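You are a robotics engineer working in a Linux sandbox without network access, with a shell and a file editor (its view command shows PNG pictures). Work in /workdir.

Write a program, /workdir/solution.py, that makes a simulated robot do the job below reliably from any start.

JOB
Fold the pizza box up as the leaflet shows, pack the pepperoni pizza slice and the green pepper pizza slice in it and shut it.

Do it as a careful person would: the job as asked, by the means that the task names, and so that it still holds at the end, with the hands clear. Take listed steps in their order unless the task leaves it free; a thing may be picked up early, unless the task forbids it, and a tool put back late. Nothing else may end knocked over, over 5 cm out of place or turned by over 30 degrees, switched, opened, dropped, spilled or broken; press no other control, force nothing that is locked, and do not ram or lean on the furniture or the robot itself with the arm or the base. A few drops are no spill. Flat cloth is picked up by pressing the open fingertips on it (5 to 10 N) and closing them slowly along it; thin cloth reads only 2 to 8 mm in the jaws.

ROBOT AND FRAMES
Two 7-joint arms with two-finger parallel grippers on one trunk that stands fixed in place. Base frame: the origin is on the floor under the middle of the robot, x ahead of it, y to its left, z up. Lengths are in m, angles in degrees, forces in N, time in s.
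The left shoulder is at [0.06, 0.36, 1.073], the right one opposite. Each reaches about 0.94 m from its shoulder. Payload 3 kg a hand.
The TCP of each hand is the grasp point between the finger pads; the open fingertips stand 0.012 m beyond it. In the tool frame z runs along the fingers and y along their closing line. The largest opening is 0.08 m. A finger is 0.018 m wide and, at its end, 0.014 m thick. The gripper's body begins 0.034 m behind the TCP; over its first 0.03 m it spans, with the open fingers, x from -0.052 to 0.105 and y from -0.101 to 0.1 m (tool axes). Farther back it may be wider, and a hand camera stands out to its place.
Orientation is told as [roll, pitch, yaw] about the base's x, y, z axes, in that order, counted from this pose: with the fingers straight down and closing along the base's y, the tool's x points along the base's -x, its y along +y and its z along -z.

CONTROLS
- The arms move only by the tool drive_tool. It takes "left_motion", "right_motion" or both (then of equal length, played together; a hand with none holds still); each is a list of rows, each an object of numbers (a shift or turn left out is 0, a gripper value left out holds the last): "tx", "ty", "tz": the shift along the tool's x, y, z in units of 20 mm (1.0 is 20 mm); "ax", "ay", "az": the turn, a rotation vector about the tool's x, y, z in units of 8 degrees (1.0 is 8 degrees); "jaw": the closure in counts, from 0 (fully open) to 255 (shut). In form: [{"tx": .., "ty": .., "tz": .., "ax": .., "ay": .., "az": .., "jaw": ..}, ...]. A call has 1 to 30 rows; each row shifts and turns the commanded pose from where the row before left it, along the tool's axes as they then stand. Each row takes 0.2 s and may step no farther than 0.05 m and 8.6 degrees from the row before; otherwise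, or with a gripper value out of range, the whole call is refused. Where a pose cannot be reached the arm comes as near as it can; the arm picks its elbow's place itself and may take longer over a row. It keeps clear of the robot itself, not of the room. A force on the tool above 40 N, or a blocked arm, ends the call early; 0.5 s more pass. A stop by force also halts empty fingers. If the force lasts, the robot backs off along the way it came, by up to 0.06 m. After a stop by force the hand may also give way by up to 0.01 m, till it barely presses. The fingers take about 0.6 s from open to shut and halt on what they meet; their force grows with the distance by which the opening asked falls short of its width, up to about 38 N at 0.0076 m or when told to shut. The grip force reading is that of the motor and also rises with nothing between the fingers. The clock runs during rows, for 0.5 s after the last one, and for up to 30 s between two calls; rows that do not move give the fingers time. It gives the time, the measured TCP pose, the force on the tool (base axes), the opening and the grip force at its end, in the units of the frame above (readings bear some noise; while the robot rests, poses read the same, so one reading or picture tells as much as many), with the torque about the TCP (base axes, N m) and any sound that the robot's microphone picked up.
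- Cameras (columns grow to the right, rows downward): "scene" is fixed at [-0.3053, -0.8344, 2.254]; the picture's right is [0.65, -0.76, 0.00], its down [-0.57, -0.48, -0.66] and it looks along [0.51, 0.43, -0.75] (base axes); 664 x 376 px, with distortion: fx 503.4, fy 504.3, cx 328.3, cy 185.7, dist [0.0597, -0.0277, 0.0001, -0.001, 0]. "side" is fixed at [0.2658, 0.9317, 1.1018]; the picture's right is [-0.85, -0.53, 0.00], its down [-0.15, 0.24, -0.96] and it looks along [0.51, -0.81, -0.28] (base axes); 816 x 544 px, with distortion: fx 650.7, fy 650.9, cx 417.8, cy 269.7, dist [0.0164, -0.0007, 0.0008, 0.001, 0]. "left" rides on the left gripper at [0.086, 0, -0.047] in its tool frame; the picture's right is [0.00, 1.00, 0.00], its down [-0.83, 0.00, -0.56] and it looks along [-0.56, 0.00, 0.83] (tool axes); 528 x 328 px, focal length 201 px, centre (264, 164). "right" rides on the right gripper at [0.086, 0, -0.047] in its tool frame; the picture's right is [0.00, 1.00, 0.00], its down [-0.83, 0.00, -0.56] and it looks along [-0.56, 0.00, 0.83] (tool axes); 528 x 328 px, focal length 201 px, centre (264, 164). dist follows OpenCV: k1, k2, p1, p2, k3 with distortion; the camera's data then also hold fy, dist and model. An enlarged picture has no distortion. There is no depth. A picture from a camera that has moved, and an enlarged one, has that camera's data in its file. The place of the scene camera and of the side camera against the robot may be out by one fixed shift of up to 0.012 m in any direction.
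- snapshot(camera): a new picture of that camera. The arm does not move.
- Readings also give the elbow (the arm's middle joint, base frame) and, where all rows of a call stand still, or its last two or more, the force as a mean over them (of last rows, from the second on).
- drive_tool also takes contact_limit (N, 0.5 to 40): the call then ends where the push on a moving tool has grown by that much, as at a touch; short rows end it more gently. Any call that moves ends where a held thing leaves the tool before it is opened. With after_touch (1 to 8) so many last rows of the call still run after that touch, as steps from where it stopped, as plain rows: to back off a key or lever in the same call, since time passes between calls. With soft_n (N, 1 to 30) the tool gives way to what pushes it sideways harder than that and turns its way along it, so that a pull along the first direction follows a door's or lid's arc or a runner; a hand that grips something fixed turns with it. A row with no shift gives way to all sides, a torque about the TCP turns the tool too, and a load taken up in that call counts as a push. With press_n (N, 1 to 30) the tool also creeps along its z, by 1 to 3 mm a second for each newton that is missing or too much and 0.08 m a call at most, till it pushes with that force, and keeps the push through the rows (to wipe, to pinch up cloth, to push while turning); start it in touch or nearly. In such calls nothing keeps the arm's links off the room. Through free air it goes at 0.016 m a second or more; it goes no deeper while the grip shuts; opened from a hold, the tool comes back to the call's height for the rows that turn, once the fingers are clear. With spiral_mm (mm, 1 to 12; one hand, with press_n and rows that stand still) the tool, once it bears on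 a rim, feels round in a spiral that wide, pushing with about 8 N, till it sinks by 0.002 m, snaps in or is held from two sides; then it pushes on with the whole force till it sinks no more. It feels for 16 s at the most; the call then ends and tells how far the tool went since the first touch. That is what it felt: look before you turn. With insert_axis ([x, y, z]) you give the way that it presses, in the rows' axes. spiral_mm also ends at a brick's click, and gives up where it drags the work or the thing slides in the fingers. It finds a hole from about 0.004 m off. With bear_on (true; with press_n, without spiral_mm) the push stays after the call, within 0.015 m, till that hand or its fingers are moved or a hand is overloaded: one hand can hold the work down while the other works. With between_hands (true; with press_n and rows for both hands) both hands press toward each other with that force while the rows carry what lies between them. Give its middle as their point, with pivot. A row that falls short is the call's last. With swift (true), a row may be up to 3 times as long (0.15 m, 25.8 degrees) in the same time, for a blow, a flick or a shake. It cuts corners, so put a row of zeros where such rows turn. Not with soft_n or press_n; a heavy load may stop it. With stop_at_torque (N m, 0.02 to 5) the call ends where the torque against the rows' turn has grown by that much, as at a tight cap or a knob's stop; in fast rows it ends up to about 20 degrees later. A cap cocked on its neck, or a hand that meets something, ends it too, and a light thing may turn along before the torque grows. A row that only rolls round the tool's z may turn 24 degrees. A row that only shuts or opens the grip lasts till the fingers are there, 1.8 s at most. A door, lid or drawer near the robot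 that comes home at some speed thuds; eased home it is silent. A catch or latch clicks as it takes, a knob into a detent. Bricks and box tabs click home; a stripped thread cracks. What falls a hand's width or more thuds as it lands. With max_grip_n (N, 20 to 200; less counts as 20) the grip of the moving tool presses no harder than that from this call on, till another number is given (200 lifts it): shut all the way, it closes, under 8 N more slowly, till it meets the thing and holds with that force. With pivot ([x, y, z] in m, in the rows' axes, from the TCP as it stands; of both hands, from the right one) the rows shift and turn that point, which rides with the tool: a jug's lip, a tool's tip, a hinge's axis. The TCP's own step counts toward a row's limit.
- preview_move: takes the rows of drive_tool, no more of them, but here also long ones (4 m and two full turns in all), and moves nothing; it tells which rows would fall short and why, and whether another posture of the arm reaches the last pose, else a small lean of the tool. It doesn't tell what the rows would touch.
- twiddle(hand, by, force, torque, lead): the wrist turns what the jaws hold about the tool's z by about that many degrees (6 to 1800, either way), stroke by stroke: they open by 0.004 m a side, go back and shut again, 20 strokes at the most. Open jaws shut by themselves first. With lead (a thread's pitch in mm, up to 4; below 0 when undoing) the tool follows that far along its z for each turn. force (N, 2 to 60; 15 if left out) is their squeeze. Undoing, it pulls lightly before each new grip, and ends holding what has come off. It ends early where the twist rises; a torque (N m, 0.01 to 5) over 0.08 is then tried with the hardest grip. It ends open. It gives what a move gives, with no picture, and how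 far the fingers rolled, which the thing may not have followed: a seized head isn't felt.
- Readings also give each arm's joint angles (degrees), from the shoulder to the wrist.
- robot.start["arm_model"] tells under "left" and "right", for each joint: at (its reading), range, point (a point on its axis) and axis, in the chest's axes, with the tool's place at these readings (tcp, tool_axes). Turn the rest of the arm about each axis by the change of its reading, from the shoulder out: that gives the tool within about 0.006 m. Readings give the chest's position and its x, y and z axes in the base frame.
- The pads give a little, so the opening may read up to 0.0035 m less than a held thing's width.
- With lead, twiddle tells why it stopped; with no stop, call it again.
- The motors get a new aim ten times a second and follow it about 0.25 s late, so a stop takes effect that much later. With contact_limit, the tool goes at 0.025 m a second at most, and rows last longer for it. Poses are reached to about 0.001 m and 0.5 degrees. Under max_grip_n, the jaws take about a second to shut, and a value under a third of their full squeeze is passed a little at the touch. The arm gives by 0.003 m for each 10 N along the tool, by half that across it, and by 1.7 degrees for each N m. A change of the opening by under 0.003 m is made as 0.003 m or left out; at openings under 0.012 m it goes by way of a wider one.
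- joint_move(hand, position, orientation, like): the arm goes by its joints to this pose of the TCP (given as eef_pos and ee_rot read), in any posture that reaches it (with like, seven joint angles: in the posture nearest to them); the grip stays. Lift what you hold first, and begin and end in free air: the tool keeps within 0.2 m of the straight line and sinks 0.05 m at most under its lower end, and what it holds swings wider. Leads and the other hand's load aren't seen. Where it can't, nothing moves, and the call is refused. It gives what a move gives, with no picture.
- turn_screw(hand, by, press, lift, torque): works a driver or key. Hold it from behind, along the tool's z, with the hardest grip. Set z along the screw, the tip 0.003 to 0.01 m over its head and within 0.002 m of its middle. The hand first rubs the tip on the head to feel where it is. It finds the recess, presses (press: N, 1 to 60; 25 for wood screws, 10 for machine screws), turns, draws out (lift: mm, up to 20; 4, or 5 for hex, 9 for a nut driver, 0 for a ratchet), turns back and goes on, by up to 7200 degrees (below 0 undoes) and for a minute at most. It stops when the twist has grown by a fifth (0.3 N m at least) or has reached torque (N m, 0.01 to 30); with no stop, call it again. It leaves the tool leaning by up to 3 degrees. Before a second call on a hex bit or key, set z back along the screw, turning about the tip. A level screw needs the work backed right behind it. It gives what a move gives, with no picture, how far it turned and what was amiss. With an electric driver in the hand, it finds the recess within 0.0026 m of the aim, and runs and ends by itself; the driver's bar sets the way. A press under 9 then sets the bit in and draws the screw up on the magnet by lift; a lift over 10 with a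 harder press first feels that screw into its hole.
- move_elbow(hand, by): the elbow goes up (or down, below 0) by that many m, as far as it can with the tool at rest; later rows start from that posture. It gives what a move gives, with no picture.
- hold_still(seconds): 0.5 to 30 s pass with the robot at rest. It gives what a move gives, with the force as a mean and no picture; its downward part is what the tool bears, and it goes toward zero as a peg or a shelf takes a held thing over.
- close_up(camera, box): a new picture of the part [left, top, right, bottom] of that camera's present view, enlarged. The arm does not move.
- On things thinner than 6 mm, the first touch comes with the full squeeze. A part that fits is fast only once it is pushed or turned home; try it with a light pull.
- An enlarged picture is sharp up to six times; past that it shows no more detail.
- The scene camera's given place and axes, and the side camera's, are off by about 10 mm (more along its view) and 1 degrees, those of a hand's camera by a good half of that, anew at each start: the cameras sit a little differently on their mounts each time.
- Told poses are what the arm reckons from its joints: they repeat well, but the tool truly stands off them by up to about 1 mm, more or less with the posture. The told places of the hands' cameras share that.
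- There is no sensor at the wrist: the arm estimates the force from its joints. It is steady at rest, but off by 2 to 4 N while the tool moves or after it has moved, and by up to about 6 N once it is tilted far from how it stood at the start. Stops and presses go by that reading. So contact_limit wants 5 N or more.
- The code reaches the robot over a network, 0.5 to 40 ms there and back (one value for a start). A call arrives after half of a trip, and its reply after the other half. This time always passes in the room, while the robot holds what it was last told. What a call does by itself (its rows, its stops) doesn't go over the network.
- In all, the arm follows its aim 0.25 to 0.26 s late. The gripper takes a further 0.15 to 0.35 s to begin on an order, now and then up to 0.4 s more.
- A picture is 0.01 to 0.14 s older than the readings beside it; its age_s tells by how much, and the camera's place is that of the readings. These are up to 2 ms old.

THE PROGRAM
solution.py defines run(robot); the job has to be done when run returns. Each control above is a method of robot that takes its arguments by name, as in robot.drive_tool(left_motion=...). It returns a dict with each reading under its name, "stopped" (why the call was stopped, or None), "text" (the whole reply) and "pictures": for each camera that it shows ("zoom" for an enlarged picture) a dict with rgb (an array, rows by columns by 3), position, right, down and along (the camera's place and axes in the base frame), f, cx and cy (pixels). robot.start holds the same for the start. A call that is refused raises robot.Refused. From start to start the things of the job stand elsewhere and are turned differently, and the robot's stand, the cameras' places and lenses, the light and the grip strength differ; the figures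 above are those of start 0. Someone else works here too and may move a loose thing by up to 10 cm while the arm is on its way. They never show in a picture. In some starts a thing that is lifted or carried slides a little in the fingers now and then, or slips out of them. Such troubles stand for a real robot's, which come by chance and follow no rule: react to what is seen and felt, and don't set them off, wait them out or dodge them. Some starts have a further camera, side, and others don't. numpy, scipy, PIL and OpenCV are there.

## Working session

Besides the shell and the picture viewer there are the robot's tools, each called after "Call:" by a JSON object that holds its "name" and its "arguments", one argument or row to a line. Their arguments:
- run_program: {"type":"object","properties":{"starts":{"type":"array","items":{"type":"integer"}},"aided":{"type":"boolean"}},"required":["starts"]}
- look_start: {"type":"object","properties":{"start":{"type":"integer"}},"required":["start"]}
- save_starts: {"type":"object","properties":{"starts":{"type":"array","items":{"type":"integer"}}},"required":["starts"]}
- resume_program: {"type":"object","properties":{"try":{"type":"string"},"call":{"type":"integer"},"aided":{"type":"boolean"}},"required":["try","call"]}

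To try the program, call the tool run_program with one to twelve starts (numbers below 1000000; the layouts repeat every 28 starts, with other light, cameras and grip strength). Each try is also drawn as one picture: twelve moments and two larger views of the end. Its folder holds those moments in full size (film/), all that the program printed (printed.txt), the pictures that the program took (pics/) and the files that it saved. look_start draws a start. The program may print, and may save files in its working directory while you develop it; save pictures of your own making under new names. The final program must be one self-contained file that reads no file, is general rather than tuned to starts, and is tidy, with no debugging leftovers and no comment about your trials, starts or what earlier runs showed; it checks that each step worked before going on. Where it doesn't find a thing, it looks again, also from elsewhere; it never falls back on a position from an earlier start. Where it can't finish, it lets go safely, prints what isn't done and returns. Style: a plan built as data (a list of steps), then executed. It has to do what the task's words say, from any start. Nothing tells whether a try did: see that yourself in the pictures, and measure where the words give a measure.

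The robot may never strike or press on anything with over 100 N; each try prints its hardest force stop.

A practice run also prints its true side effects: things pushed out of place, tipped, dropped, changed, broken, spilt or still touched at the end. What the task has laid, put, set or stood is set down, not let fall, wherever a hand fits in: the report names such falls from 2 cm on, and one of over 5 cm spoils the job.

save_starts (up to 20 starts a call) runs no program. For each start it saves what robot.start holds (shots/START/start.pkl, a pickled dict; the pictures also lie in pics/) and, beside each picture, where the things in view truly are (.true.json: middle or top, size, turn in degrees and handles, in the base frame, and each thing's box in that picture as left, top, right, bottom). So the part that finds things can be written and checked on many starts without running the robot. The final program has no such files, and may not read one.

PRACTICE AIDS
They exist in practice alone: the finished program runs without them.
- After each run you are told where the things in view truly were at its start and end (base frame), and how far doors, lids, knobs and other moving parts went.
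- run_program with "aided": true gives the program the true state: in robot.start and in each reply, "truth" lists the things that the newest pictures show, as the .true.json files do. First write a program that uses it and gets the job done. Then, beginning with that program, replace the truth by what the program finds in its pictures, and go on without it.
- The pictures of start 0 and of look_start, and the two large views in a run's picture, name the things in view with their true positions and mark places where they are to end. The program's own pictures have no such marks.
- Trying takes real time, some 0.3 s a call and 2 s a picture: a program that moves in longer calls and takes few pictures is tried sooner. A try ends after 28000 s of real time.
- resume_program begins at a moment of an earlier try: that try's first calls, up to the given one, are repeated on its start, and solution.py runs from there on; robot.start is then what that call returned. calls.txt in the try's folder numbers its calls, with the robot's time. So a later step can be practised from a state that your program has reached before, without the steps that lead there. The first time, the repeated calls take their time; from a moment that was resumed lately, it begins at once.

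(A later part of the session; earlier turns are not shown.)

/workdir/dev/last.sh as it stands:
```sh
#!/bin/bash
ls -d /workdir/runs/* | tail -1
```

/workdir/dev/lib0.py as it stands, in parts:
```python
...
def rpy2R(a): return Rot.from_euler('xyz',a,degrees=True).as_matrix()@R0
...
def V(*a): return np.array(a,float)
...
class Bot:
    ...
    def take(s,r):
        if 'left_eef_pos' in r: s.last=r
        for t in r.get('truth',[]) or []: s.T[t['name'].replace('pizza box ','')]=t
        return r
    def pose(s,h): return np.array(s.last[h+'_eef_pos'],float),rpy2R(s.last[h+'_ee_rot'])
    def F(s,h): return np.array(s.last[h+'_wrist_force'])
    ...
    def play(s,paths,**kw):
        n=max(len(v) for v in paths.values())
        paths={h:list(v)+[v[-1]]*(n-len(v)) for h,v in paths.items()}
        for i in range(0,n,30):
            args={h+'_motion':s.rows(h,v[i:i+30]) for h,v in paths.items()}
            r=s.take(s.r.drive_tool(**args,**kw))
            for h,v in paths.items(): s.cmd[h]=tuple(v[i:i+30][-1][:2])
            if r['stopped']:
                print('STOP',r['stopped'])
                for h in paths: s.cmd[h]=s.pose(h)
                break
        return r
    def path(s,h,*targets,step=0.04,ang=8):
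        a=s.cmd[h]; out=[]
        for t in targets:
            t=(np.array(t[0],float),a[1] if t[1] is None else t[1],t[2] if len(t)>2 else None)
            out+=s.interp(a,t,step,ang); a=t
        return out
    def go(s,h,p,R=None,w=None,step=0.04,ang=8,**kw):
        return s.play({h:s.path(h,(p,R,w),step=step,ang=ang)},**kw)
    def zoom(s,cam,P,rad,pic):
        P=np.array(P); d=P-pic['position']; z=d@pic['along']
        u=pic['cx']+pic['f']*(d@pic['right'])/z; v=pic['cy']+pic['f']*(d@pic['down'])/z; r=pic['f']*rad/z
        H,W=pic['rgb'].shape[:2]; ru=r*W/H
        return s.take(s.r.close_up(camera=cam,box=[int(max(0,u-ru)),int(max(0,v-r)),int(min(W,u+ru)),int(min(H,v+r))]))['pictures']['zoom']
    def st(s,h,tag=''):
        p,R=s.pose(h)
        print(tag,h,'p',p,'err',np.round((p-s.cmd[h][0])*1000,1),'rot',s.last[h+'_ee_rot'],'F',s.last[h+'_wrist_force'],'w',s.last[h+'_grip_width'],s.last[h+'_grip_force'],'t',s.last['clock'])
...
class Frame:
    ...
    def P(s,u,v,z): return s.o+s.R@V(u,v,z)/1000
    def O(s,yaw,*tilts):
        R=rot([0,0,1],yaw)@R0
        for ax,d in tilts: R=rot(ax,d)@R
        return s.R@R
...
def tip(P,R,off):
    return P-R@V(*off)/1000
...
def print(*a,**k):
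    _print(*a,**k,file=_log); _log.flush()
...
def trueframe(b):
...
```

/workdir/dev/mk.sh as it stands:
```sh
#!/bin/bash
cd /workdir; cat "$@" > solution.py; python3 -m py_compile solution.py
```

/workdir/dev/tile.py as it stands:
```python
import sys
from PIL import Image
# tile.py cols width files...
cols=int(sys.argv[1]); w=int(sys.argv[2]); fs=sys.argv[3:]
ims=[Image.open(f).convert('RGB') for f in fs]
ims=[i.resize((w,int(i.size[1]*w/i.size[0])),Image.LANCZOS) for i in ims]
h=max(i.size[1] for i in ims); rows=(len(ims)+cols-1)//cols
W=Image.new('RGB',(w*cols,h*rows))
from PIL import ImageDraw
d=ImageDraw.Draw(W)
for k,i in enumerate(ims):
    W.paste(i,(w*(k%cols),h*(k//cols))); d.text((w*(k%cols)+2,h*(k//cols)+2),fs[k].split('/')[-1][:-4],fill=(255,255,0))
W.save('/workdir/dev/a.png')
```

View /workdir/dev/a.png

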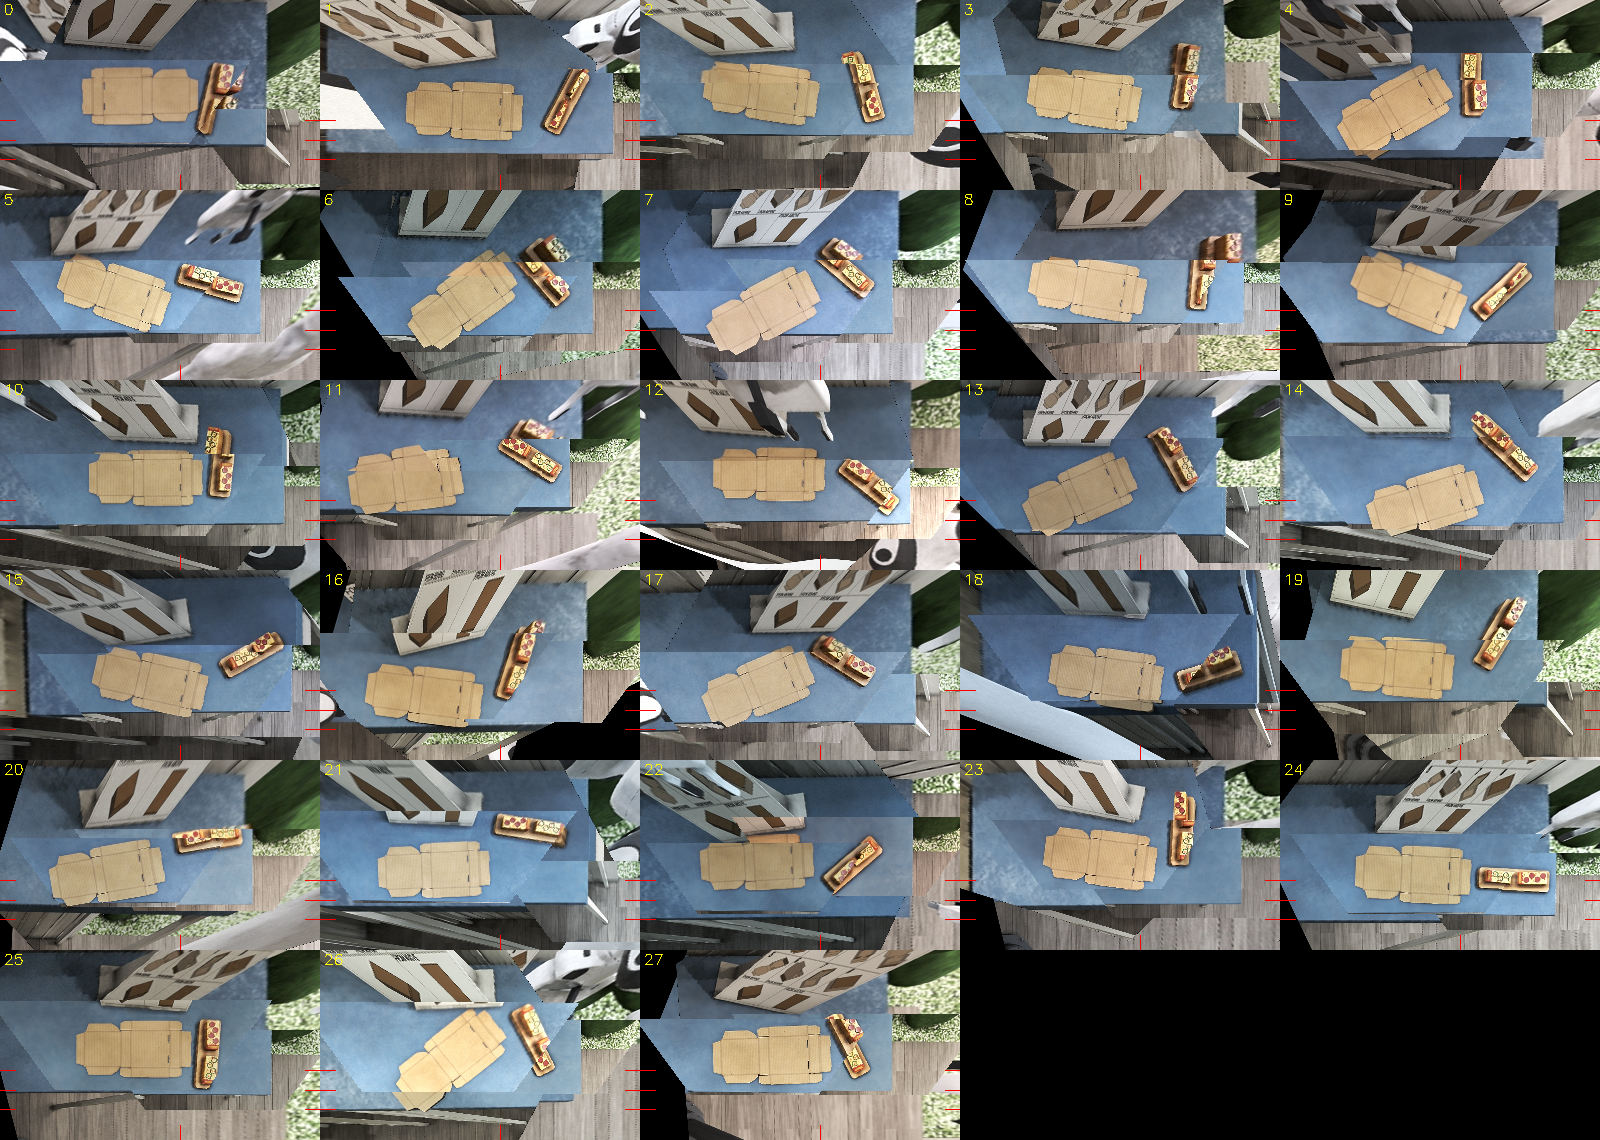

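```bash
cd /workdir; cat > dev/e3.py <<'E'
def run(robot):
    b=Bot(robot); sc=robot.start['pictures']['scene']
    B=Frame((0.6422,0.0872),-2.9)
    Rr=B.O(90,(U,25))
    b.play({'left':b.path('left',(V(0.45,0.35,0.95),rpy2R([0,-20,0]),0.01)),'right':b.path('right',(B.P(0,0,150),Rr,0.08))})
    def look(tag):
        b.zoom('scene',B.P(-50,0,30),0.15,sc); print(tag,b.T['pizza box']['centre'],b.T['pizza box']['yaw'],b.T['pizza box']['tilt'],b.T['left side']['now'])
    b.go('right',B.P(0,0,25))
    b.go('right',B.P(0,0,19),step=0.003)
    b.go('right',B.P(0,0,12),step=0.001); b.st('right')
    B=Frame((0.52,0.0872),0); Rr=B.O(90,(U,25))
    b.go('right',B.P(0,0,12),Rr,step=0.01); b.st('right')
    look('slid')
    b.go('right',B.P(0,0,8),Rr,step=0.001); b.st('right')
    B=trueframe(b)
    Rl=B.O(0,(W,-45)); off=(-9,0,12); v=70
    b.go('left',tip(B.P(-170,v,60),Rl,off),Rl)
    b.go('left',tip(B.P(-160,v,-10),Rl,off))
    b.go('left',tip(B.P(-133,v,-10),Rl,off),step=0.01); b.st('left')
    def at(th,L=40):
        t=np.radians(th); return tip(B.P(-91.5-L*np.cos(t)-1.5*np.sin(t),v,1.5+L*np.sin(t)-1.5*np.cos(t)),Rl,off)
    cur=-10
    for th in (0,5,10,20,30,10,-5,30,45,60,30,0,60,75,90,60,30,90):
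        b.play({'left':[(at(t),Rl) for t in np.linspace(cur,th,int(abs(th-cur)/6)+2)[1:]]}); cur=th
        look((th,b.F('left')))
    Rl2=B.O(0,(W,-20))
    b.go('left',tip(B.P(-100,v,42),Rl2,off),Rl2,step=0.005);Rl=Rl2
    for th in (90,60,110,90,60,130,100,70):
        b.play({'left':[(at(t,42),Rl) for t in np.linspace(cur,th,int(abs(th-cur)/6)+2)[1:]]}); cur=th
        look((th,b.F('left')))
    robot.hold_still(seconds=30)
    look('later'); b.st('right')
E
dev/mk.sh dev/lib0.py dev/e3.py
```

```text
(no output)
```

Call:
{"name": "run_program", "arguments": {
  "starts": [1],
  "aided": true
}}

```text
start 1: the program crashed; ended at 26 s after 29 calls; force stops 10, the hardest at 59 N; side effects: pizza box is still touched; pizza box left side is still touched; picture: runs/013_start1/film.png
truly, at the start (base frame, m): pizza box middle [0.642, 0.087, 0.741], turned -3.0 degrees; pepperoni pizza slice middle [0.618, -0.292, 0.761], turned -115.0 degrees; pizza box inside top [0.642, 0.088, 0.743], turned -3.0 degrees; green pepper pizza slice middle [0.759, -0.367, 0.761], turned -120.0 degrees; pizza box left back ear middle [0.532, 0.212, 0.741], turned to 0.0 degrees (shut 90.0, open 0.0); pizza box back wall middle [0.648, 0.207, 0.741], turned to -0.0 degrees (shut 90.0, open 0.0); pizza box left side middle [0.526, 0.092, 0.741], turned to 0.0 degrees (shut 90.0, open 0.0); pizza box left lid wing middle [0.548, 0.331, 0.741], turned to 0.0 degrees (shut 90.0, open 0.0); pizza box lid middle [0.653, 0.323, 0.741], turned to 0.0 degrees (shut 90.0, open 0.0); pizza box right back ear middle [0.763, 0.201, 0.741], turned to 0.0 degrees (shut 90.0, open 0.0); pizza box right side middle [0.757, 0.081, 0.741], turned to 0.0 degrees (shut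 90.0, open 0.0); pizza box left front ear middle [0.521, -0.03, 0.741], turned to -0.0 degrees (shut 90.0, open 0.0); serving board middle [0.688, -0.329, 0.746], turned -118.0 degrees; pizza box front wall middle [0.636, -0.034, 0.741], turned to -0.0 degrees (shut 90.0, open 0.0); pizza box wall top middle [0.635, -0.061, 0.741], turned to -0.0 degrees (shut 90.0, open 0.0); pizza box right lid wing middle [0.759, 0.321, 0.741], turned to 0.0 degrees (shut 90.0, open 0.0)
truly, at the end (base frame, m): pizza box middle [0.575, 0.083, 0.741], turned -8.0 degrees; pepperoni pizza slice middle [0.618, -0.292, 0.761], turned -115.0 degrees; pizza box inside top [0.576, 0.085, 0.743], turned -8.0 degrees; green pepper pizza slice middle [0.759, -0.367, 0.761], turned -120.0 degrees; pizza box left side middle [0.461, 0.099, 0.742], turned to 0.0 degrees (shut 90.0, open 0.0); pizza box left back ear middle [0.477, 0.218, 0.742], turned to 0.2 degrees (shut 90.0, open 0.0); pizza box front wall middle [0.559, -0.037, 0.742], turned to 0.0 degrees (shut 90.0, open 0.0); pizza box back wall middle [0.592, 0.203, 0.741], turned to 0.0 degrees (shut 90.0, open 0.0); pizza box left front ear middle [0.444, -0.023, 0.742], turned to 0.0 degrees (shut 90.0, open 0.0); pizza box wall top middle [0.555, -0.064, 0.742], turned to -0.0 degrees (shut 90.0, open 0.0); pizza box right side middle [0.69, 0.067, 0.742], turned to 0.1 degrees (shut 90.0, open 0.0); pizza box inner wall middle [0.552, -0.091, 0.742], turned to -0.0 degrees (shut 90.0, open 0.0); pizza box left lid wing middle [0.503, 0.335, 0.742], turned to 0.1 degrees (shut 90.0, open 0.0); pizza box right front ear middle [0.673, -0.054, 0.742], turned to -0.0 degrees (shut 90.0, open 0.0); pizza box right back ear middle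 [0.706, 0.186, 0.742], turned to 0.2 degrees (shut 90.0, open 0.0); pizza box lid middle [0.607, 0.317, 0.741], turned to -0.0 degrees (shut 90.0, open 0.0)
truly, parts that move: pizza box left back ear turns from 90 (shut) to 0 (open) degrees: 0 at the start, 0 to 0.2 on the way, 0.2 at the end; pizza box back wall turns from 90 (shut) to 0 (open) degrees: -0 at the start, -0 to -0 on the way, 0 at the end; pizza box left side turns from 90 (shut) to 0 (open) degrees: 0 at the start, 0 to 0.1 on the way, 0 at the end; pizza box left lid wing turns from 90 (shut) to 0 (open) degrees: 0 at the start, 0 to 0.1 on the way, 0.1 at the end; pizza box lid turns from 90 (shut) to 0 (open) degrees: 0 at the start, 0 to 0 on the way, -0 at the end; pizza box right back ear turns from 90 (shut) to 0 (open) degrees: 0 at the start, 0 to 0.2 on the way, 0.2 at the end; pizza box right side turns from 90 (shut) to 0 (open) degrees: 0 at the start, 0 to 0.1 on the way, 0.1 at the end; pizza box left front ear turns from 90 (shut) to 0 (open) degrees: -0 at the start, -0 to -0 on the way, 0 at the end
Traceback (most recent call last):
  File "solution.py", line 119, in run
    b.play({'left':[(at(t),Rl) for t in np.linspace(cur,th,int(abs(th-cur)/6)+2)[1:]]}); cur=th
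    ~~~~~~^^^^^^^^^^^^^^^^^^^^^^^^^^^^^^^^^^^^^^^^^^^^^^^^^^^^^^^^^^^^^^^^^^^^^^^^^^^^^
  File "solution.py", line 44, in play
    r=s.take(s.r.drive_tool(**args,**kw))
             ~~~~~~~~~~~~~~^^^^^^^^^^^^^
Refused: row 1 steps farther than a row can; nothing moved
```

```bash
cd /workdir; d=$(dev/last.sh); cat $d/log.txt | cut -c1-150;  python3 dev/tile.py 3 400 $(ls $d/pics/*zoom.png | sed -n '2p;6p;11p;16p;25p;28p')
```

```text
 right p [0.6418 0.0873 0.7568] err [-0.4  0.1  4.8] rot [0.1, -25.1, 87.1] F [-2.8, -1.4, 8.6] w 0.08 0.2 t 7.9
 right p [0.5225 0.0869 0.757 ] err [ 2.5 -0.3  5. ] rot [0.0, -25.2, 89.7] F [5.7, 1.3, 7.7] w 0.0792 0.0 t 11.1
slid [0.574, 0.083, 0.741] -8.0 0 0.1
 right p [0.5225 0.0869 0.7569] err [ 2.5 -0.3  8.9] rot [0.0, -25.2, 89.7] F [2.4, -2.3, 17.2] w 0.0792 0.0 t 12.6
STOP stopped in row 3 (left hand): the force on the tool passed its limit at 59 N (the readings are from after the stop); the commanded pose is now th
 left p [0.4124 0.1756 0.732 ] err [0. 0. 0.] rot [-0.2, -44.5, -6.8] F [-5.6, 0.5, 1.3] w 0.0105 0.6 t 18.6
STOP stopped in row 2 (left hand): the force on the tool passed its limit at 43 N (the readings are from after the stop); the commanded pose is now th
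(0, array([-7.9,  1. ,  0.7])) [0.575, 0.083, 0.741] -8.0 0 0.1
STOP stopped in row 1 (left hand): the force on the tool passed its limit at 40 N (the readings are from after the stop); the commanded pose is now th
(5, array([-3.2,  0. , -0.7])) [0.575, 0.083, 0.741] -8.0 0 0.1
STOP stopped in row 1 (left hand): the force on the tool passed its limit at 40 N (the readings are from after the stop); the commanded pose is now th
(10, array([-5.5,  0.5, -1. ])) [0.575, 0.083, 0.741] -8.0 0 0.1
STOP stopped in row 2 (left hand): the force on the tool passed its limit at 40 N (the readings are from after the stop); the commanded pose is now th
(20, array([-5.3,  1.3, -1.5])) [0.575, 0.083, 0.741] -8.0 0 0.0
STOP stopped in row 2 (left hand): the force on the tool passed its limit at 42 N (the readings are from after the stop); the commanded pose is now th
(30, array([-5.2,  0.5, -1.5])) [0.575, 0.083, 0.741] -8.0 0 0.0
STOP stopped in row 2 (left hand): the force on the tool passed its limit at 45 N (the readings are from after the stop); the commanded pose is now th
(10, array([-6.5,  0.9, -1.6])) [0.575, 0.083, 0.741] -8.0 0 0.0
STOP stopped in row 2 (left hand): the force on the tool passed its limit at 42 N (the readings are from after the stop); the commanded pose is now th
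(-5, array([-5.5,  0.6, -1.1])) [0.575, 0.083, 0.741] -8.0 0 0.0
STOP stopped in row 2 (left hand): the force on the tool passed its limit at 40 N (the readings are from after the stop); the commanded pose is now th
(30, array([-5.8,  0.1, -1.2])) [0.575, 0.083, 0.741] -8.0 0 0.0
STOP stopped in row 2 (left hand): the force on the tool passed its limit at 41 N (the readings are from after the stop); the commanded pose is now th
(45, array([-6.8,  0.8, -1.9])) [0.575, 0.083, 0.741] -8.0 0 0.0
```

View /workdir/dev/a.png

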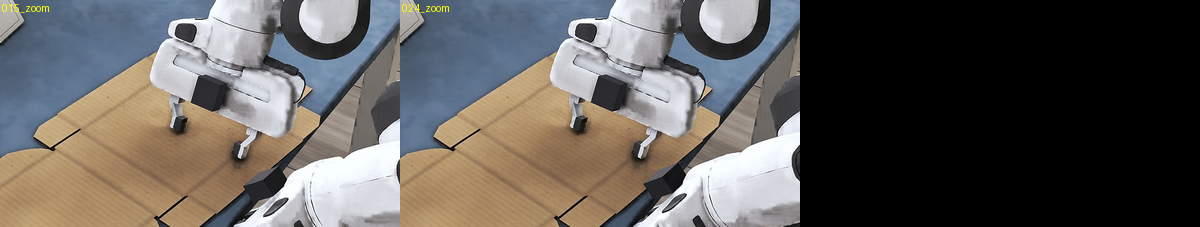

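```bash
cd /workdir; python3 - <<'E'
s=open('dev/lib0.py').read()
s=s.replace("print('STOP',r['stopped'])","print('STOP',r['stopped'][:90]); s.n+=1\n                if s.n>6: raise SystemExit")
open('dev/lib0.py','w').write(s)
s=open('dev/e3.py').read()
a=s.index("    Rr=B.O(90"); e=s.index("    Rl=B.O(0")
s=s[:a]+"""    def look(tag):
        b.zoom('scene',B.P(-50,0,30),0.15,sc); print(tag,b.T['pizza box']['centre'],b.T['pizza box']['yaw'],b.T['pizza box']['tilt'],b.T['left side']['now'])
    b.go('left',B.P(0,60,25),B.O(0),0.08)
    b.go('left',B.P(0,60,17),step=0.003)
    b.go('left',B.P(0,60,11),step=0.001); b.st('left')
    B=Frame((0.58,0.0872),0)
    b.go('left',B.P(0,60,11),B.O(0),step=0.01); b.st('left'); look('slid')
    B=Frame((0.52,0.0872),0)
    b.go('left',B.P(0,60,11),B.O(0),step=0.004); b.st('left'); look('slid')
    b.go('left',B.P(0,60,80))
    B=trueframe(b)
    if B.o[0]>0.535: return
    Rr=B.O(90,(U,25))
    b.play({'left':b.path('left',(V(0.45,0.35,0.95),rpy2R([0,-20,0]),0.01)),'right':b.path('right',(B.P(0,0,150),Rr,0.08))})
    b.go('right',B.P(0,0,25))
    b.go('right',B.P(0,0,19),step=0.003)
    b.go('right',B.P(0,0,8),Rr,step=0.001); b.st('right')
"""+s[e:]
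open('dev/e3.py','w').write(s)
E
dev/mk.sh dev/lib0.py dev/e3.py
```

```text
(no output)
```

Call:
{"name": "run_program", "arguments": {
  "starts": [1],
  "aided": true
}}

```text
start 1: the program ran to its end; ended at 12 s after 8 calls; force stops 0; side effects: none; picture: runs/014_start1/film.png
truly, at the start (base frame, m): pizza box middle [0.642, 0.087, 0.741], turned -3.0 degrees; pepperoni pizza slice middle [0.618, -0.292, 0.761], turned -115.0 degrees; pizza box inside top [0.642, 0.088, 0.743], turned -3.0 degrees; green pepper pizza slice middle [0.759, -0.367, 0.761], turned -120.0 degrees; pizza box left back ear middle [0.532, 0.212, 0.741], turned to 0.0 degrees (shut 90.0, open 0.0); pizza box back wall middle [0.648, 0.207, 0.741], turned to -0.0 degrees (shut 90.0, open 0.0); pizza box left side middle [0.526, 0.092, 0.741], turned to 0.0 degrees (shut 90.0, open 0.0); pizza box left lid wing middle [0.548, 0.331, 0.741], turned to 0.0 degrees (shut 90.0, open 0.0); pizza box lid middle [0.653, 0.323, 0.741], turned to 0.0 degrees (shut 90.0, open 0.0); pizza box right back ear middle [0.763, 0.201, 0.741], turned to 0.0 degrees (shut 90.0, open 0.0); pizza box right side middle [0.757, 0.081, 0.741], turned to 0.0 degrees (shut 90.0, open 0.0); pizza box left front ear middle [0.521, -0.03, 0.741], turned to -0.0 degrees (shut 90.0, open 0.0); serving board middle [0.688, -0.329, 0.746], turned -118.0 degrees; pizza box front wall middle [0.636, -0.034, 0.741], turned to -0.0 degrees (shut 90.0, open 0.0); pizza box wall top middle [0.635, -0.061, 0.741], turned to -0.0 degrees (shut 90.0, open 0.0); pizza box right lid wing middle [0.759, 0.321, 0.741], turned to 0.0 degrees (shut 90.0, open 0.0)
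truly, at the end (base frame, m): pizza box middle [0.571, 0.085, 0.741], turned -3.0 degrees; pepperoni pizza slice middle [0.618, -0.292, 0.761], turned -115.0 degrees; pizza box inside top [0.571, 0.087, 0.743], turned -3.0 degrees; green pepper pizza slice middle [0.759, -0.367, 0.761], turned -120.0 degrees; pizza box back wall middle [0.577, 0.205, 0.741], turned to 0.0 degrees (shut 90.0, open 0.0); pizza box left side middle [0.456, 0.09, 0.742], turned to 0.2 degrees (shut 90.0, open 0.0); pizza box left back ear middle [0.462, 0.21, 0.742], turned to 0.1 degrees (shut 90.0, open 0.0); pizza box right side middle [0.687, 0.079, 0.742], turned to 0.2 degrees (shut 90.0, open 0.0); pizza box right back ear middle [0.692, 0.199, 0.742], turned to 0.2 degrees (shut 90.0, open 0.0); pizza box lid middle [0.583, 0.321, 0.741], turned to -0.0 degrees (shut 90.0, open 0.0); pizza box left lid wing middle [0.477, 0.329, 0.742], turned to 0.1 degrees (shut 90.0, open 0.0); pizza box front wall middle [0.565, -0.036, 0.742], turned to 0.0 degrees (shut 90.0, open 0.0); pizza box left front ear middle [0.45, -0.032, 0.742], turned to 0.0 degrees (shut 90.0, open 0.0); pizza box wall top middle [0.564, -0.063, 0.742], turned to 0.0 degrees (shut 90.0, open 0.0); pizza box right lid wing middle [0.688, 0.319, 0.742], turned to 0.0 degrees (shut 90.0, open 0.0); pizza box inner wall middle [0.563, -0.09, 0.742], turned to 0.0 degrees (shut 90.0, open 0.0)
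truly, parts that move: pizza box left back ear turns from 90 (shut) to 0 (open) degrees: 0 at the start, 0 to 0.1 on the way, 0.1 at the end; pizza box back wall turns from 90 (shut) to 0 (open) degrees: -0 at the start, -0 to -0 on the way, 0 at the end; pizza box left side turns from 90 (shut) to 0 (open) degrees: 0 at the start, 0 to 0.2 on the way, 0.2 at the end; pizza box left lid wing turns from 90 (shut) to 0 (open) degrees: 0 at the start, 0 to 0.1 on the way, 0.1 at the end; pizza box lid turns from 90 (shut) to 0 (open) degrees: 0 at the start, 0 to 0 on the way, -0 at the end; pizza box right back ear turns from 90 (shut) to 0 (open) degrees: 0 at the start, 0 to 0.2 on the way, 0.2 at the end; pizza box right side turns from 90 (shut) to 0 (open) degrees: 0 at the start, 0 to 0.2 on the way, 0.2 at the end; pizza box left front ear turns from 90 (shut) to 0 (open) degrees: -0 at the start, -0 to -0 on the way, 0 at the end
```

```bash
cd /workdir; d=$(dev/last.sh); cat $d/log.txt | cut -c1-150
```

```text
 left p [0.6458 0.1469 0.7544] err [ 0.6 -0.2  3.4] rot [0.0, 0.1, -2.8] F [-2.2, 0.9, 8.5] w 0.08 0.1 t 5.0
 left p [0.5826 0.1467 0.7545] err [ 2.6 -0.5  3.5] rot [0.0, -0.1, -0.1] F [3.9, -0.5, 6.7] w 0.08 0.1 t 6.9
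slid [0.611, 0.086, 0.741] -2.0 0 0.1
 left p [0.522  0.1472 0.7545] err [2.  0.  3.5] rot [0.0, -0.3, -0.1] F [3.8, 0.3, 7.8] w 0.08 0.0 t 10.4
slid [0.572, 0.085, 0.741] -3.0 0 0.2
```

```bash
cd /workdir; python3 - <<'E'
s=open('dev/e3.py').read()
a=s.index("    b.go('left',B.P(0,60,25)"); e=s.index("    if B.o[0]>0.535")
s=s[:a]+"""    for k in range(4):
        d=B.o[0]-0.52
        if d<0.008: break
        b.go('left',B.P(70,60,25),B.O(0),0.08)
        b.go('left',B.P(70,60,17),step=0.003)
        b.go('left',B.P(70,60,12),step=0.001); b.st('left')
        b.go('left',B.P(70,60,12)-V(min(d*1.5,0.13),0,0),step=0.01); b.st('left')
        b.go('left',b.cmd['left'][0]+V(0,0,0.015));look('slid')
        B=trueframe(b)
"""+s[e:]
open('dev/e3.py','w').write(s)
E
dev/mk.sh dev/lib0.py dev/e3.py
```

```text
(no output)
```

Call:
{"name": "run_program", "arguments": {
  "starts": [1],
  "aided": true
}}

```text
start 1: the program ran to its end; ended at 116 s after 86 calls; force stops 0; side effects: pizza box is still touched; picture: runs/015_start1/film.png
truly, at the start (base frame, m): pizza box middle [0.642, 0.087, 0.741], turned -3.0 degrees; pepperoni pizza slice middle [0.618, -0.292, 0.761], turned -115.0 degrees; pizza box inside top [0.642, 0.088, 0.743], turned -3.0 degrees; green pepper pizza slice middle [0.759, -0.367, 0.761], turned -120.0 degrees; pizza box left back ear middle [0.532, 0.212, 0.741], turned to 0.0 degrees (shut 90.0, open 0.0); pizza box back wall middle [0.648, 0.207, 0.741], turned to -0.0 degrees (shut 90.0, open 0.0); pizza box left side middle [0.526, 0.092, 0.741], turned to 0.0 degrees (shut 90.0, open 0.0); pizza box left lid wing middle [0.548, 0.331, 0.741], turned to 0.0 degrees (shut 90.0, open 0.0); pizza box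 lid middle [0.653, 0.323, 0.741], turned to 0.0 degrees (shut 90.0, open 0.0); pizza box right back ear middle [0.763, 0.201, 0.741], turned to 0.0 degrees (shut 90.0, open 0.0); pizza box right side middle [0.757, 0.081, 0.741], turned to 0.0 degrees (shut 90.0, open 0.0); pizza box left front ear middle [0.521, -0.03, 0.741], turned to -0.0 degrees (shut 90.0, open 0.0); serving board middle [0.688, -0.329, 0.746], turned -118.0 degrees; pizza box front wall middle [0.636, -0.034, 0.741], turned to -0.0 degrees (shut 90.0, open 0.0); pizza box wall top middle [0.635, -0.061, 0.741], turned to -0.0 degrees (shut 90.0, open 0.0); pizza box right lid wing middle [0.759, 0.321, 0.741], turned to 0.0 degrees (shut 90.0, open 0.0)
truly, at the end (base frame, m): pizza box middle [0.532, 0.084, 0.741], turned -4.0 degrees; pepperoni pizza slice middle [0.618, -0.292, 0.761], turned -115.0 degrees; pizza box inside top [0.532, 0.086, 0.743], turned -4.0 degrees; green pepper pizza slice middle [0.759, -0.367, 0.761], turned -120.0 degrees; pizza box left back ear middle [0.424, 0.212, 0.742], turned to 0.2 degrees (shut 90.0, open 0.0); pizza box left side middle [0.416, 0.092, 0.742], turned to 0.1 degrees (shut 90.0, open 0.0); pizza box right side middle [0.647, 0.076, 0.742], turned to 0.1 degrees (shut 90.0, open 0.0); pizza box back wall middle [0.54, 0.205, 0.741], turned to 0.0 degrees (shut 90.0, open 0.0); pizza box front wall middle [0.524, -0.036, 0.741], turned to 0.0 degrees (shut 90.0, open 0.0); pizza box wall top middle [0.522, -0.064, 0.742], turned to -0.0 degrees (shut 90.0, open 0.0); pizza box right back ear middle [0.655, 0.196, 0.742], turned to 0.2 degrees (shut 90.0, open 0.0); pizza box right front ear middle [0.639, -0.046, 0.742], turned to -0.0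 degrees (shut 90.0, open 0.0); pizza box left front ear middle [0.408, -0.03, 0.742], turned to -0.0 degrees (shut 90.0, open 0.0); pizza box inner wall middle [0.52, -0.091, 0.742], turned to -0.0 degrees (shut 90.0, open 0.0); pizza box left lid wing middle [0.442, 0.33, 0.742], turned to 0.0 degrees (shut 90.0, open 0.0); pizza box lid middle [0.547, 0.32, 0.741], turned to -0.0 degrees (shut 90.0, open 0.0)
truly, parts that move: pizza box left back ear turns from 90 (shut) to 0 (open) degrees: 0 at the start, 0 to 0.2 on the way, 0.2 at the end; pizza box back wall turns from 90 (shut) to 0 (open) degrees: -0 at the start, -0 to -0 on the way, 0 at the end; pizza box left side turns from 90 (shut) to 0 (open) degrees: 0 at the start, 0 to 0.1 on the way, 0.1 at the end; pizza box left lid wing turns from 90 (shut) to 0 (open) degrees: 0 at the start, 0 to 0 on the way, 0 at the end; pizza box lid turns from 90 (shut) to 0 (open) degrees: 0 at the start, 0 to 0 on the way, -0 at the end; pizza box right back ear turns from 90 (shut) to 0 (open) degrees: 0 at the start, 0 to 0.2 on the way, 0.2 at the end; pizza box right side turns from 90 (shut) to 0 (open) degrees: 0 at the start, 0 to 0.2 on the way, 0.1 at the end; pizza box left front ear turns from 90 (shut) to 0 (open) degrees: -0 at the start, -0 to -0 on the way, -0 at the end
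```

```bash
cd /workdir; d=$(dev/last.sh); cat $d/log.txt | cut -c1-150
```

```text
 left p [0.7153 0.1436 0.7543] err [0.2 0.  2.3] rot [0.0, -0.1, -2.8] F [-1.1, 0.7, 3.8] w 0.08 0.1 t 5.2
 left p [0.5853 0.1434 0.7546] err [ 0.2 -0.2  2.6] rot [0.0, -0.2, -2.8] F [0.3, 0.3, 5.3] w 0.08 0.1 t 8.3
slid [0.601, 0.085, 0.741] -3.0 0 0.1
 left p [0.675  0.1414 0.7546] err [0.2 0.2 2.6] rot [0.0, 0.0, -3.2] F [-2.0, 1.1, 4.6] w 0.08 0.1 t 13.1
 left p [0.5533 0.1421 0.7546] err [0.6 0.9 2.6] rot [0.0, -0.1, -3.3] F [2.1, 0.6, 9.2] w 0.08 0.1 t 16.3
slid [0.561, 0.085, 0.741] -4.0 0 0.1
 left p [0.635  0.1411 0.7545] err [0.5 0.9 2.5] rot [0.0, 0.0, -3.2] F [-0.6, 0.9, 5.9] w 0.08 0.0 t 21.1
 left p [0.5734 0.1414 0.7546] err [0.4 1.2 2.6] rot [0.0, 0.0, -3.3] F [2.0, 0.4, 5.2] w 0.08 0.1 t 23.0
slid [0.538, 0.084, 0.741] -4.0 0 0.1
 left p [0.6115 0.1406 0.7546] err [-0.1  1.4  2.6] rot [0.0, 0.0, -3.8] F [-1.9, 0.3, 5.0] w 0.08 0.1 t 27.5
 left p [0.5853 0.1406 0.7546] err [0.4 1.4 2.6] rot [0.0, -0.1, -3.7] F [2.5, 0.8, 5.5] w 0.08 0.1 t 28.6
slid [0.531, 0.084, 0.741] -4.0 0 0.1
 right p [0.5301 0.0838 0.7568] err [-0.7  0.   8.8] rot [0.1, -25.3, 86.4] F [-2.9, -1.9, 17.2] w 0.08 0.2 t 39.3
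 left p [0.3839 0.1651 0.7591] err [-4.   1.6 27. ] rot [-0.3, -44.8, -3.4] F [-2.0, -0.8, -0.4] w 0.0101 0.1 t 45.1
(0, array([-1.2, -0.5, -1.1])) [0.531, 0.084, 0.741] -4.0 0 0.1
(5, array([-1.2, -0.4, -0.8])) [0.531, 0.084, 0.741] -4.0 0 0.1
(10, array([-1.6, -0.8, -0.8])) [0.531, 0.084, 0.741] -4.0 0 0.1
(20, array([-0.6, -0.5, -1. ])) [0.531, 0.084, 0.741] -4.0 0 0.1
(30, array([ 0.1, -0.4, -0.5])) [0.531, 0.084, 0.741] -4.0 0 0.1
(10, array([-0.3, -0.3,  0.1])) [0.531, 0.084, 0.741] -4.0 0 0.1
(-5, array([-0.3, -1.2,  0.4])) [0.531, 0.084, 0.741] -4.0 0 0.1
(30, array([-0.6, -2.1, -0.7])) [0.531, 0.084, 0.741] -4.0 0 0.1
(45, array([-1. , -1.1, -1.4])) [0.531, 0.084, 0.741] -4.0 0 0.1
(60, array([-0.9, -1. , -1.6])) [0.531, 0.084, 0.741] -4.0 0 0.1
(30, array([ 0.4, -1.9,  0.7])) [0.531, 0.084, 0.741] -4.0 0 0.1
(0, array([-1.8, -1.4, -0.2])) [0.531, 0.084, 0.741] -4.0 0 0.1
(60, array([-1.5,  0.3, -1.6])) [0.531, 0.084, 0.741] -4.0 0 0.1
(75, array([-2. ,  0.6, -0.5])) [0.531, 0.084, 0.741] -4.0 0 0.1
(90, array([-2.2,  0. , -0.2])) [0.531, 0.084, 0.741] -4.0 0 0.1
(60, array([-1.1, -0.7, -0.1])) [0.531, 0.084, 0.741] -4.0 0 0.1
(30, array([-0.3, -0.9,  0.5])) [0.531, 0.084, 0.741] -4.0 0 0.1
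(90, array([-1.5, -1.8, -0.4])) [0.531, 0.084, 0.741] -4.0 0 0.1
(90, array([-0.9, -0.7, -0.5])) [0.531, 0.084, 0.741] -4.0 0 0.1
(60, array([ 0.2, -0.3,  0.4])) [0.531, 0.084, 0.741] -4.0 0 0.1
(110, array([-1.1, -0.5, -0.4])) [0.531, 0.084, 0.741] -4.0 0 0.1
(90, array([ 0.8, -0.8, -0.3])) [0.531, 0.084, 0.741] -4.0 0 0.1
(60, array([ 0.4, -0.2, -0.4])) [0.531, 0.084, 0.741] -4.0 0 0.1
(130, array([-1.6,  0.4, -0.5])) [0.531, 0.084, 0.741] -4.0 0 0.1
(100, array([ 0.7, -0.1, -0.8])) [0.531, 0.084, 0.741] -4.0 0 0.1
(70, array([ 0.2, -0.4, -0.1])) [0.531, 0.084, 0.741] -4.0 0 0.1
later [0.532, 0.084, 0.741] -4.0 0 0.1
 right p [0.5307 0.0844 0.7567] err [-0.1  0.6  8.7] rot [0.0, -25.4, 86.4] F [-0.5, 0.1, 16.3] w 0.08 0.1 t 85.9
```

```bash
cd /workdir; python3 - <<'E'
s=open('dev/e3.py').read()
a=s.index("    Rl=B.O(0,(W,-45))")
head=s[:s.index("    for k in range(4)")]
s=head+"""    look('start'); B=trueframe(b)
    b.go('right',B.P(0,0,8),step=0.001)
    Rl=B.O(-90,(W,-28)); off=(0,-40,12); v=70
    b.go('left',tip(B.P(-170,v,60),Rl,off),Rl,0.08); b.st('left')
    b.go('left',tip(B.P(-160,v,-10),Rl,off)); b.st('left')
    b.go('left',tip(B.P(-135,v,-10),Rl,off),step=0.01); b.st('left')
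    def at(th,L=40):
        t=np.radians(th); return tip(B.P(-91.5-L*np.cos(t)-1.5*np.sin(t),v,1.5+L*np.sin(t)-1.5*np.cos(t)),Rl,off)
    cur=-10
    for th in (0,5,10,20,30,10,-5,30,45,60,30,0,60,75,90,60,30,90):
        b.play({'left':[(at(t),Rl) for t in np.linspace(cur,th,int(abs(th-cur)/6)+2)[1:]]}); cur=th
        look((th,b.F('left'),np.round((b.pose('left')[0]-b.cmd['left'][0])*1000,1)))
    Rl2=B.O(-90,(W,0))
    b.go('left',tip(B.P(-97,v,38),Rl2,off),Rl2,step=0.005);Rl=Rl2
    for th in (90,60,110,90,60,130,100,70):
        b.play({'left':[(at(t,38),Rl) for t in np.linspace(cur,th,int(abs(th-cur)/6)+2)[1:]]}); cur=th
        look((th,b.F('left')))
    robot.hold_still(seconds=30)
    look('later'); b.st('right')
"""
s=s.replace("    look('start'); B=trueframe(b)\n    b.go('right',B.P(0,0,8),step=0.001)\n","    look('start'); B=trueframe(b)\n")
s=s.replace("sc=robot.start['pictures']['scene']","sc=b.take(robot.snapshot(camera='scene'))['pictures']['scene']")
open('dev/e4.py','w').write(s)
E
dev/mk.sh dev/lib0.py dev/e4.py; sed -n 22,32p runs/015_start1/calls.txt
```

```text
22 28.6 s drive_tool
23 29.3 s drive_tool
24 29.3 s close_up
25 33.2 s drive_tool
26 35.2 s drive_tool
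27 36.4 s drive_tool
28 39.3 s drive_tool
29 43.1 s drive_tool
30 44.0 s drive_tool
31 45.1 s drive_tool
32 46.1 s drive_tool
```

Call:
{"name": "resume_program", "arguments": {
  "try": "runs/015_start1",
  "call": 28,
  "aided": true
}}

```text
start 1: the program ran to its end; ended at 117 s after 60 calls; force stops 0; side effects: pizza box is still touched; picture: runs/016_start1/film.png
truly, at the start (base frame, m): pizza box middle [0.642, 0.087, 0.741], turned -3.0 degrees; pepperoni pizza slice middle [0.618, -0.292, 0.761], turned -115.0 degrees; pizza box inside top [0.642, 0.088, 0.743], turned -3.0 degrees; green pepper pizza slice middle [0.759, -0.367, 0.761], turned -120.0 degrees; pizza box left back ear middle [0.532, 0.212, 0.741], turned to 0.0 degrees (shut 90.0, open 0.0); pizza box back wall middle [0.648, 0.207, 0.741], turned to -0.0 degrees (shut 90.0, open 0.0); pizza box left side middle [0.526, 0.092, 0.741], turned to 0.0 degrees (shut 90.0, open 0.0); pizza box left lid wing middle [0.548, 0.331, 0.741], turned to 0.0 degrees (shut 90.0, open 0.0); pizza box lid middle [0.653, 0.323, 0.741], turned to 0.0 degrees (shut 90.0, open 0.0); pizza box right back ear middle [0.763, 0.201, 0.741], turned to 0.0 degrees (shut 90.0, open 0.0); pizza box right side middle [0.757, 0.081, 0.741], turned to 0.0 degrees (shut 90.0, open 0.0); pizza box left front ear middle [0.521, -0.03, 0.741], turned to -0.0 degrees (shut 90.0, open 0.0); serving board middle [0.688, -0.329, 0.746], turned -118.0 degrees; pizza box front wall middle [0.636, -0.034, 0.741], turned to -0.0 degrees (shut 90.0, open 0.0); pizza box wall top middle [0.635, -0.061, 0.741], turned to -0.0 degrees (shut 90.0, open 0.0); pizza box right lid wing middle [0.759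, 0.321, 0.741], turned to 0.0 degrees (shut 90.0, open 0.0)
truly, at the end (base frame, m): pizza box middle [0.541, 0.078, 0.741], turned -9.0 degrees; pepperoni pizza slice middle [0.618, -0.292, 0.761], turned -115.0 degrees; pizza box inside top [0.541, 0.079, 0.743], turned -9.0 degrees; green pepper pizza slice middle [0.759, -0.367, 0.761], turned -120.0 degrees; pizza box left back ear middle [0.452, 0.213, 0.758], turned to 0.2 degrees (shut 90.0, open 0.0); pizza box left side middle [0.433, 0.095, 0.758], turned to 44.3 degrees (shut 90.0, open 0.0); pizza box back wall middle [0.56, 0.197, 0.741], turned to 0.0 degrees (shut 90.0, open 0.0); pizza box right side middle [0.655, 0.06, 0.742], turned to 0.2 degrees (shut 90.0, open 0.0); pizza box front wall middle [0.522, -0.042, 0.742], turned to 0.1 degrees (shut 90.0, open 0.0); pizza box wall top middle [0.518, -0.069, 0.742], turned to -0.0 degrees (shut 90.0, open 0.0); pizza box left front ear middle [0.415, -0.026, 0.758], turned to -0.0 degrees (shut 90.0, open 0.0); pizza box right back ear middle [0.674, 0.179, 0.742], turned to 0.2 degrees (shut 90.0, open 0.0); pizza box right front ear middle [0.636, -0.061, 0.742], turned to -0.0 degrees (shut 90.0, open 0.0); pizza box left lid wing middle [0.473, 0.331, 0.742], turned to 0.0 degrees (shut 90.0, open 0.0); pizza box inner wall middle [0.514, -0.095, 0.742], turned to -0.0 degrees (shut 90.0, open 0.0); pizza box lid middle [0.578, 0.311, 0.742], turned to -0.0 degrees (shut 90.0, open 0.0)
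truly, parts that move: pizza box left back ear turns from 90 (shut) to 0 (open) degrees: 0 at the start, 0 to 0.2 on the way, 0.2 at the end; pizza box back wall turns from 90 (shut) to 0 (open) degrees: -0 at the start, -0 to 0.1 on the way, 0 at the end; pizza box left side turns from 90 (shut) to 0 (open) degrees: 0 at the start, 0 to 81.4 on the way, 44.3 at the end; pizza box left lid wing turns from 90 (shut) to 0 (open) degrees: 0 at the start, 0 to 0 on the way, 0 at the end; pizza box lid turns from 90 (shut) to 0 (open) degrees: 0 at the start, -0.1 to 0 on the way, -0 at the end; pizza box right back ear turns from 90 (shut) to 0 (open) degrees: 0 at the start, 0 to 0.2 on the way, 0.2 at the end; pizza box right side turns from 90 (shut) to 0 (open) degrees: 0 at the start, 0 to 0.2 on the way, 0.2 at the end; pizza box left front ear turns from 90 (shut) to 0 (open) degrees: -0 at the start, -0 to -0 on the way, -0 at the end
```

```bash
cd /workdir; d=$(dev/last.sh); cat $d/log.txt | cut -c1-150
```

```text
start [0.531, 0.084, 0.741] -4.0 0 0.1
 left p [0.3953 0.1638 0.8296] err [-0.2  0.8  0.2] rot [27.9, 0.0, -93.9] F [-0.7, -1.5, 0.2] w 0.08 0.1 t 42.9
 left p [0.405  0.1635 0.7592] err [-0.4  1.2 -0.2] rot [28.0, 0.0, -93.9] F [-0.6, 0.5, 0.9] w 0.08 0.1 t 43.8
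 left p [0.4306 0.1617 0.7596] err [0.2 1.  0.2] rot [27.8, 0.0, -93.8] F [-1.5, -0.5, -0.2] w 0.08 0.1 t 44.9
(0, array([-3.3,  1.7, -4.6]), array([-1.1,  1.3, -0.9])) [0.532, 0.084, 0.741] -4.0 0 10.0
(5, array([-4.3,  1.7, -5.1]), array([-1.2,  1.2, -1.6])) [0.532, 0.084, 0.741] -4.0 0 12.8
(10, array([-3.6,  1.2, -5.5]), array([-1.4,  1. , -1.3])) [0.532, 0.084, 0.741] -4.0 0 15.3
(20, array([-3.4, -0.1, -5.8]), array([-1.3,  1.2, -2. ])) [0.533, 0.084, 0.741] -4.0 0 21.7
(30, array([-3.1,  2.3, -4.6]), array([-1.2,  1.2, -1.4])) [0.533, 0.084, 0.741] -4.0 0 30.5
(10, array([-3.3,  1.9, -0.1]), array([-1.3,  0.4, -0.5])) [0.533, 0.084, 0.741] -4.0 0 15.6
(-5, array([ 0.6, -0.7,  0.8]), array([ 0.3,  1.5, -0.8])) [0.533, 0.084, 0.741] -4.0 0 10.6
(30, array([-2.9, -0.8, -4.7]), array([-0.7,  0.8, -1.1])) [0.533, 0.084, 0.741] -4.0 0 31.2
(45, array([-4.3, -0.6, -4.2]), array([-1. ,  0.9, -1.3])) [0.533, 0.084, 0.741] -4.0 0 43.2
(60, array([-3.6,  0. , -4.2]), array([-0.9,  0.7, -0.6])) [0.533, 0.084, 0.741] -4.0 0 56.5
(30, array([-1. , -2.1,  0.4]), array([-0.1,  0.8, -0.2])) [0.533, 0.084, 0.741] -4.0 0 32.6
(0, array([-1.5, -1.2, -0.1]), array([ 0.4,  0.9, -0.2])) [0.533, 0.084, 0.741] -4.0 0 25.6
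(60, array([-5.2,  1.7, -3.2]), array([-1.2,  1.1, -0.6])) [0.533, 0.084, 0.741] -4.0 0 55.9
(75, array([-7.1,  1.9, -0.5]), array([-2.4,  1. , -0.3])) [0.533, 0.084, 0.741] -4.0 0 68.0
(90, array([-8.9,  0.6,  1.7]), array([-3. ,  0.8,  0.1])) [0.533, 0.084, 0.741] -4.0 0 80.9
(60, array([-2.3,  0.4, -2. ]), array([ 0.1,  0.5, -0.2])) [0.533, 0.084, 0.741] -4.0 0 57.4
(30, array([-0.6, -0.4,  0.5]), array([0.3, 1.2, 0.1])) [0.533, 0.084, 0.741] -4.0 0 39.2
(90, array([-7.4,  0.3,  1.4]), array([-2.9,  0.7,  0. ])) [0.533, 0.084, 0.741] -4.0 0 80.9
(90, array([-6.3,  1.4, -1.1])) [0.535, 0.083, 0.741] -5.0 0 81.4
(60, array([-1.3,  0.8,  1. ])) [0.535, 0.083, 0.741] -5.0 0 59.7
(110, array([-12.9,   3.2,   4.9])) [0.542, 0.077, 0.741] -9.0 0 78.9
(90, array([-0.6, -1.9, -1.2])) [0.542, 0.077, 0.741] -9.0 0 68.0
(60, array([ 0.6, -0.2, -0.6])) [0.542, 0.077, 0.741] -9.0 0 44.4
(130, array([-0.6,  0. ,  1. ])) [0.542, 0.077, 0.741] -9.0 0 44.4
(100, array([ 0.5, -0.7, -0.2])) [0.542, 0.077, 0.741] -9.0 0 44.4
(70, array([0.6, 0.1, 0.9])) [0.542, 0.077, 0.741] -9.0 0 44.4
later [0.541, 0.078, 0.741] -9.0 0 44.3
 right p [0.5342 0.0833 0.7568] err [ 4.  -0.6  0. ] rot [-0.1, -25.3, 86.0] F [6.5, -0.7, 12.7] w 0.0792 0.1 t 86.3
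```

```bash
cd /workdir; cat > dev/e4.py <<'E'
def run(robot):
    b=Bot(robot); sc=b.take(robot.snapshot(camera='scene'))['pictures']['scene']
    def look(tag):
        b.zoom('scene',B.P(-50,0,30),0.15,sc); print(tag,b.T['pizza box']['centre'],b.T['pizza box']['yaw'],b.T['pizza box']['tilt'],b.T['left side']['now'])
    B=trueframe(b)
    Rr=B.O(180,(U,20)); o=(0,0,12)
    b.go('right',B.P(0,0,40)); b.go('right',tip(B.P(5,-60,20),Rr,o),Rr,0.01)
    b.go('right',tip(B.P(5,-60,12),Rr,o),step=0.003)
    b.go('right',tip(B.P(5,-60,0),Rr,o),step=0.001); b.st('right')
    Rl=B.O(-90,(W,-28)); off=(0,-40,12); v=75
    b.go('left',tip(B.P(-170,v,60),Rl,off),Rl,0.08)
    b.go('left',tip(B.P(-160,v,-10),Rl,off))
    b.go('left',tip(B.P(-135,v,-10),Rl,off),step=0.01)
    def ori(th): return B.O(-90,(W,-28+np.clip((th-30)/60,0,1)*28))
    def at(th,L=40):
        t=np.radians(th); R=ori(th)
        off=(0,-40-14*np.clip((th-110)/40,0,0.5),12)
        return tip(B.P(-91.5-L*np.cos(t)-1.5*np.sin(t),v,1.5+L*np.sin(t)-1.5*np.cos(t)),R,off),R
    cur=-10
    for th in (60,20,60,'w',20,90,35,90,35,110,45,130,55,150,65,170,70,180,70):
        if th=='w': robot.hold_still(seconds=30); continue
        b.play({'left':[at(t) for t in np.linspace(cur,th,int(abs(th-cur)/6)+2)[1:]]}); cur=th
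        look((th,b.F('left'),np.round((b.pose('left')[0]-b.cmd['left'][0])*1000,1)))
        B=trueframe(b)
    robot.hold_still(seconds=30)
    look('later'); b.st('right')
E
dev/mk.sh dev/lib0.py dev/e4.py
```

```text
(no output)
```

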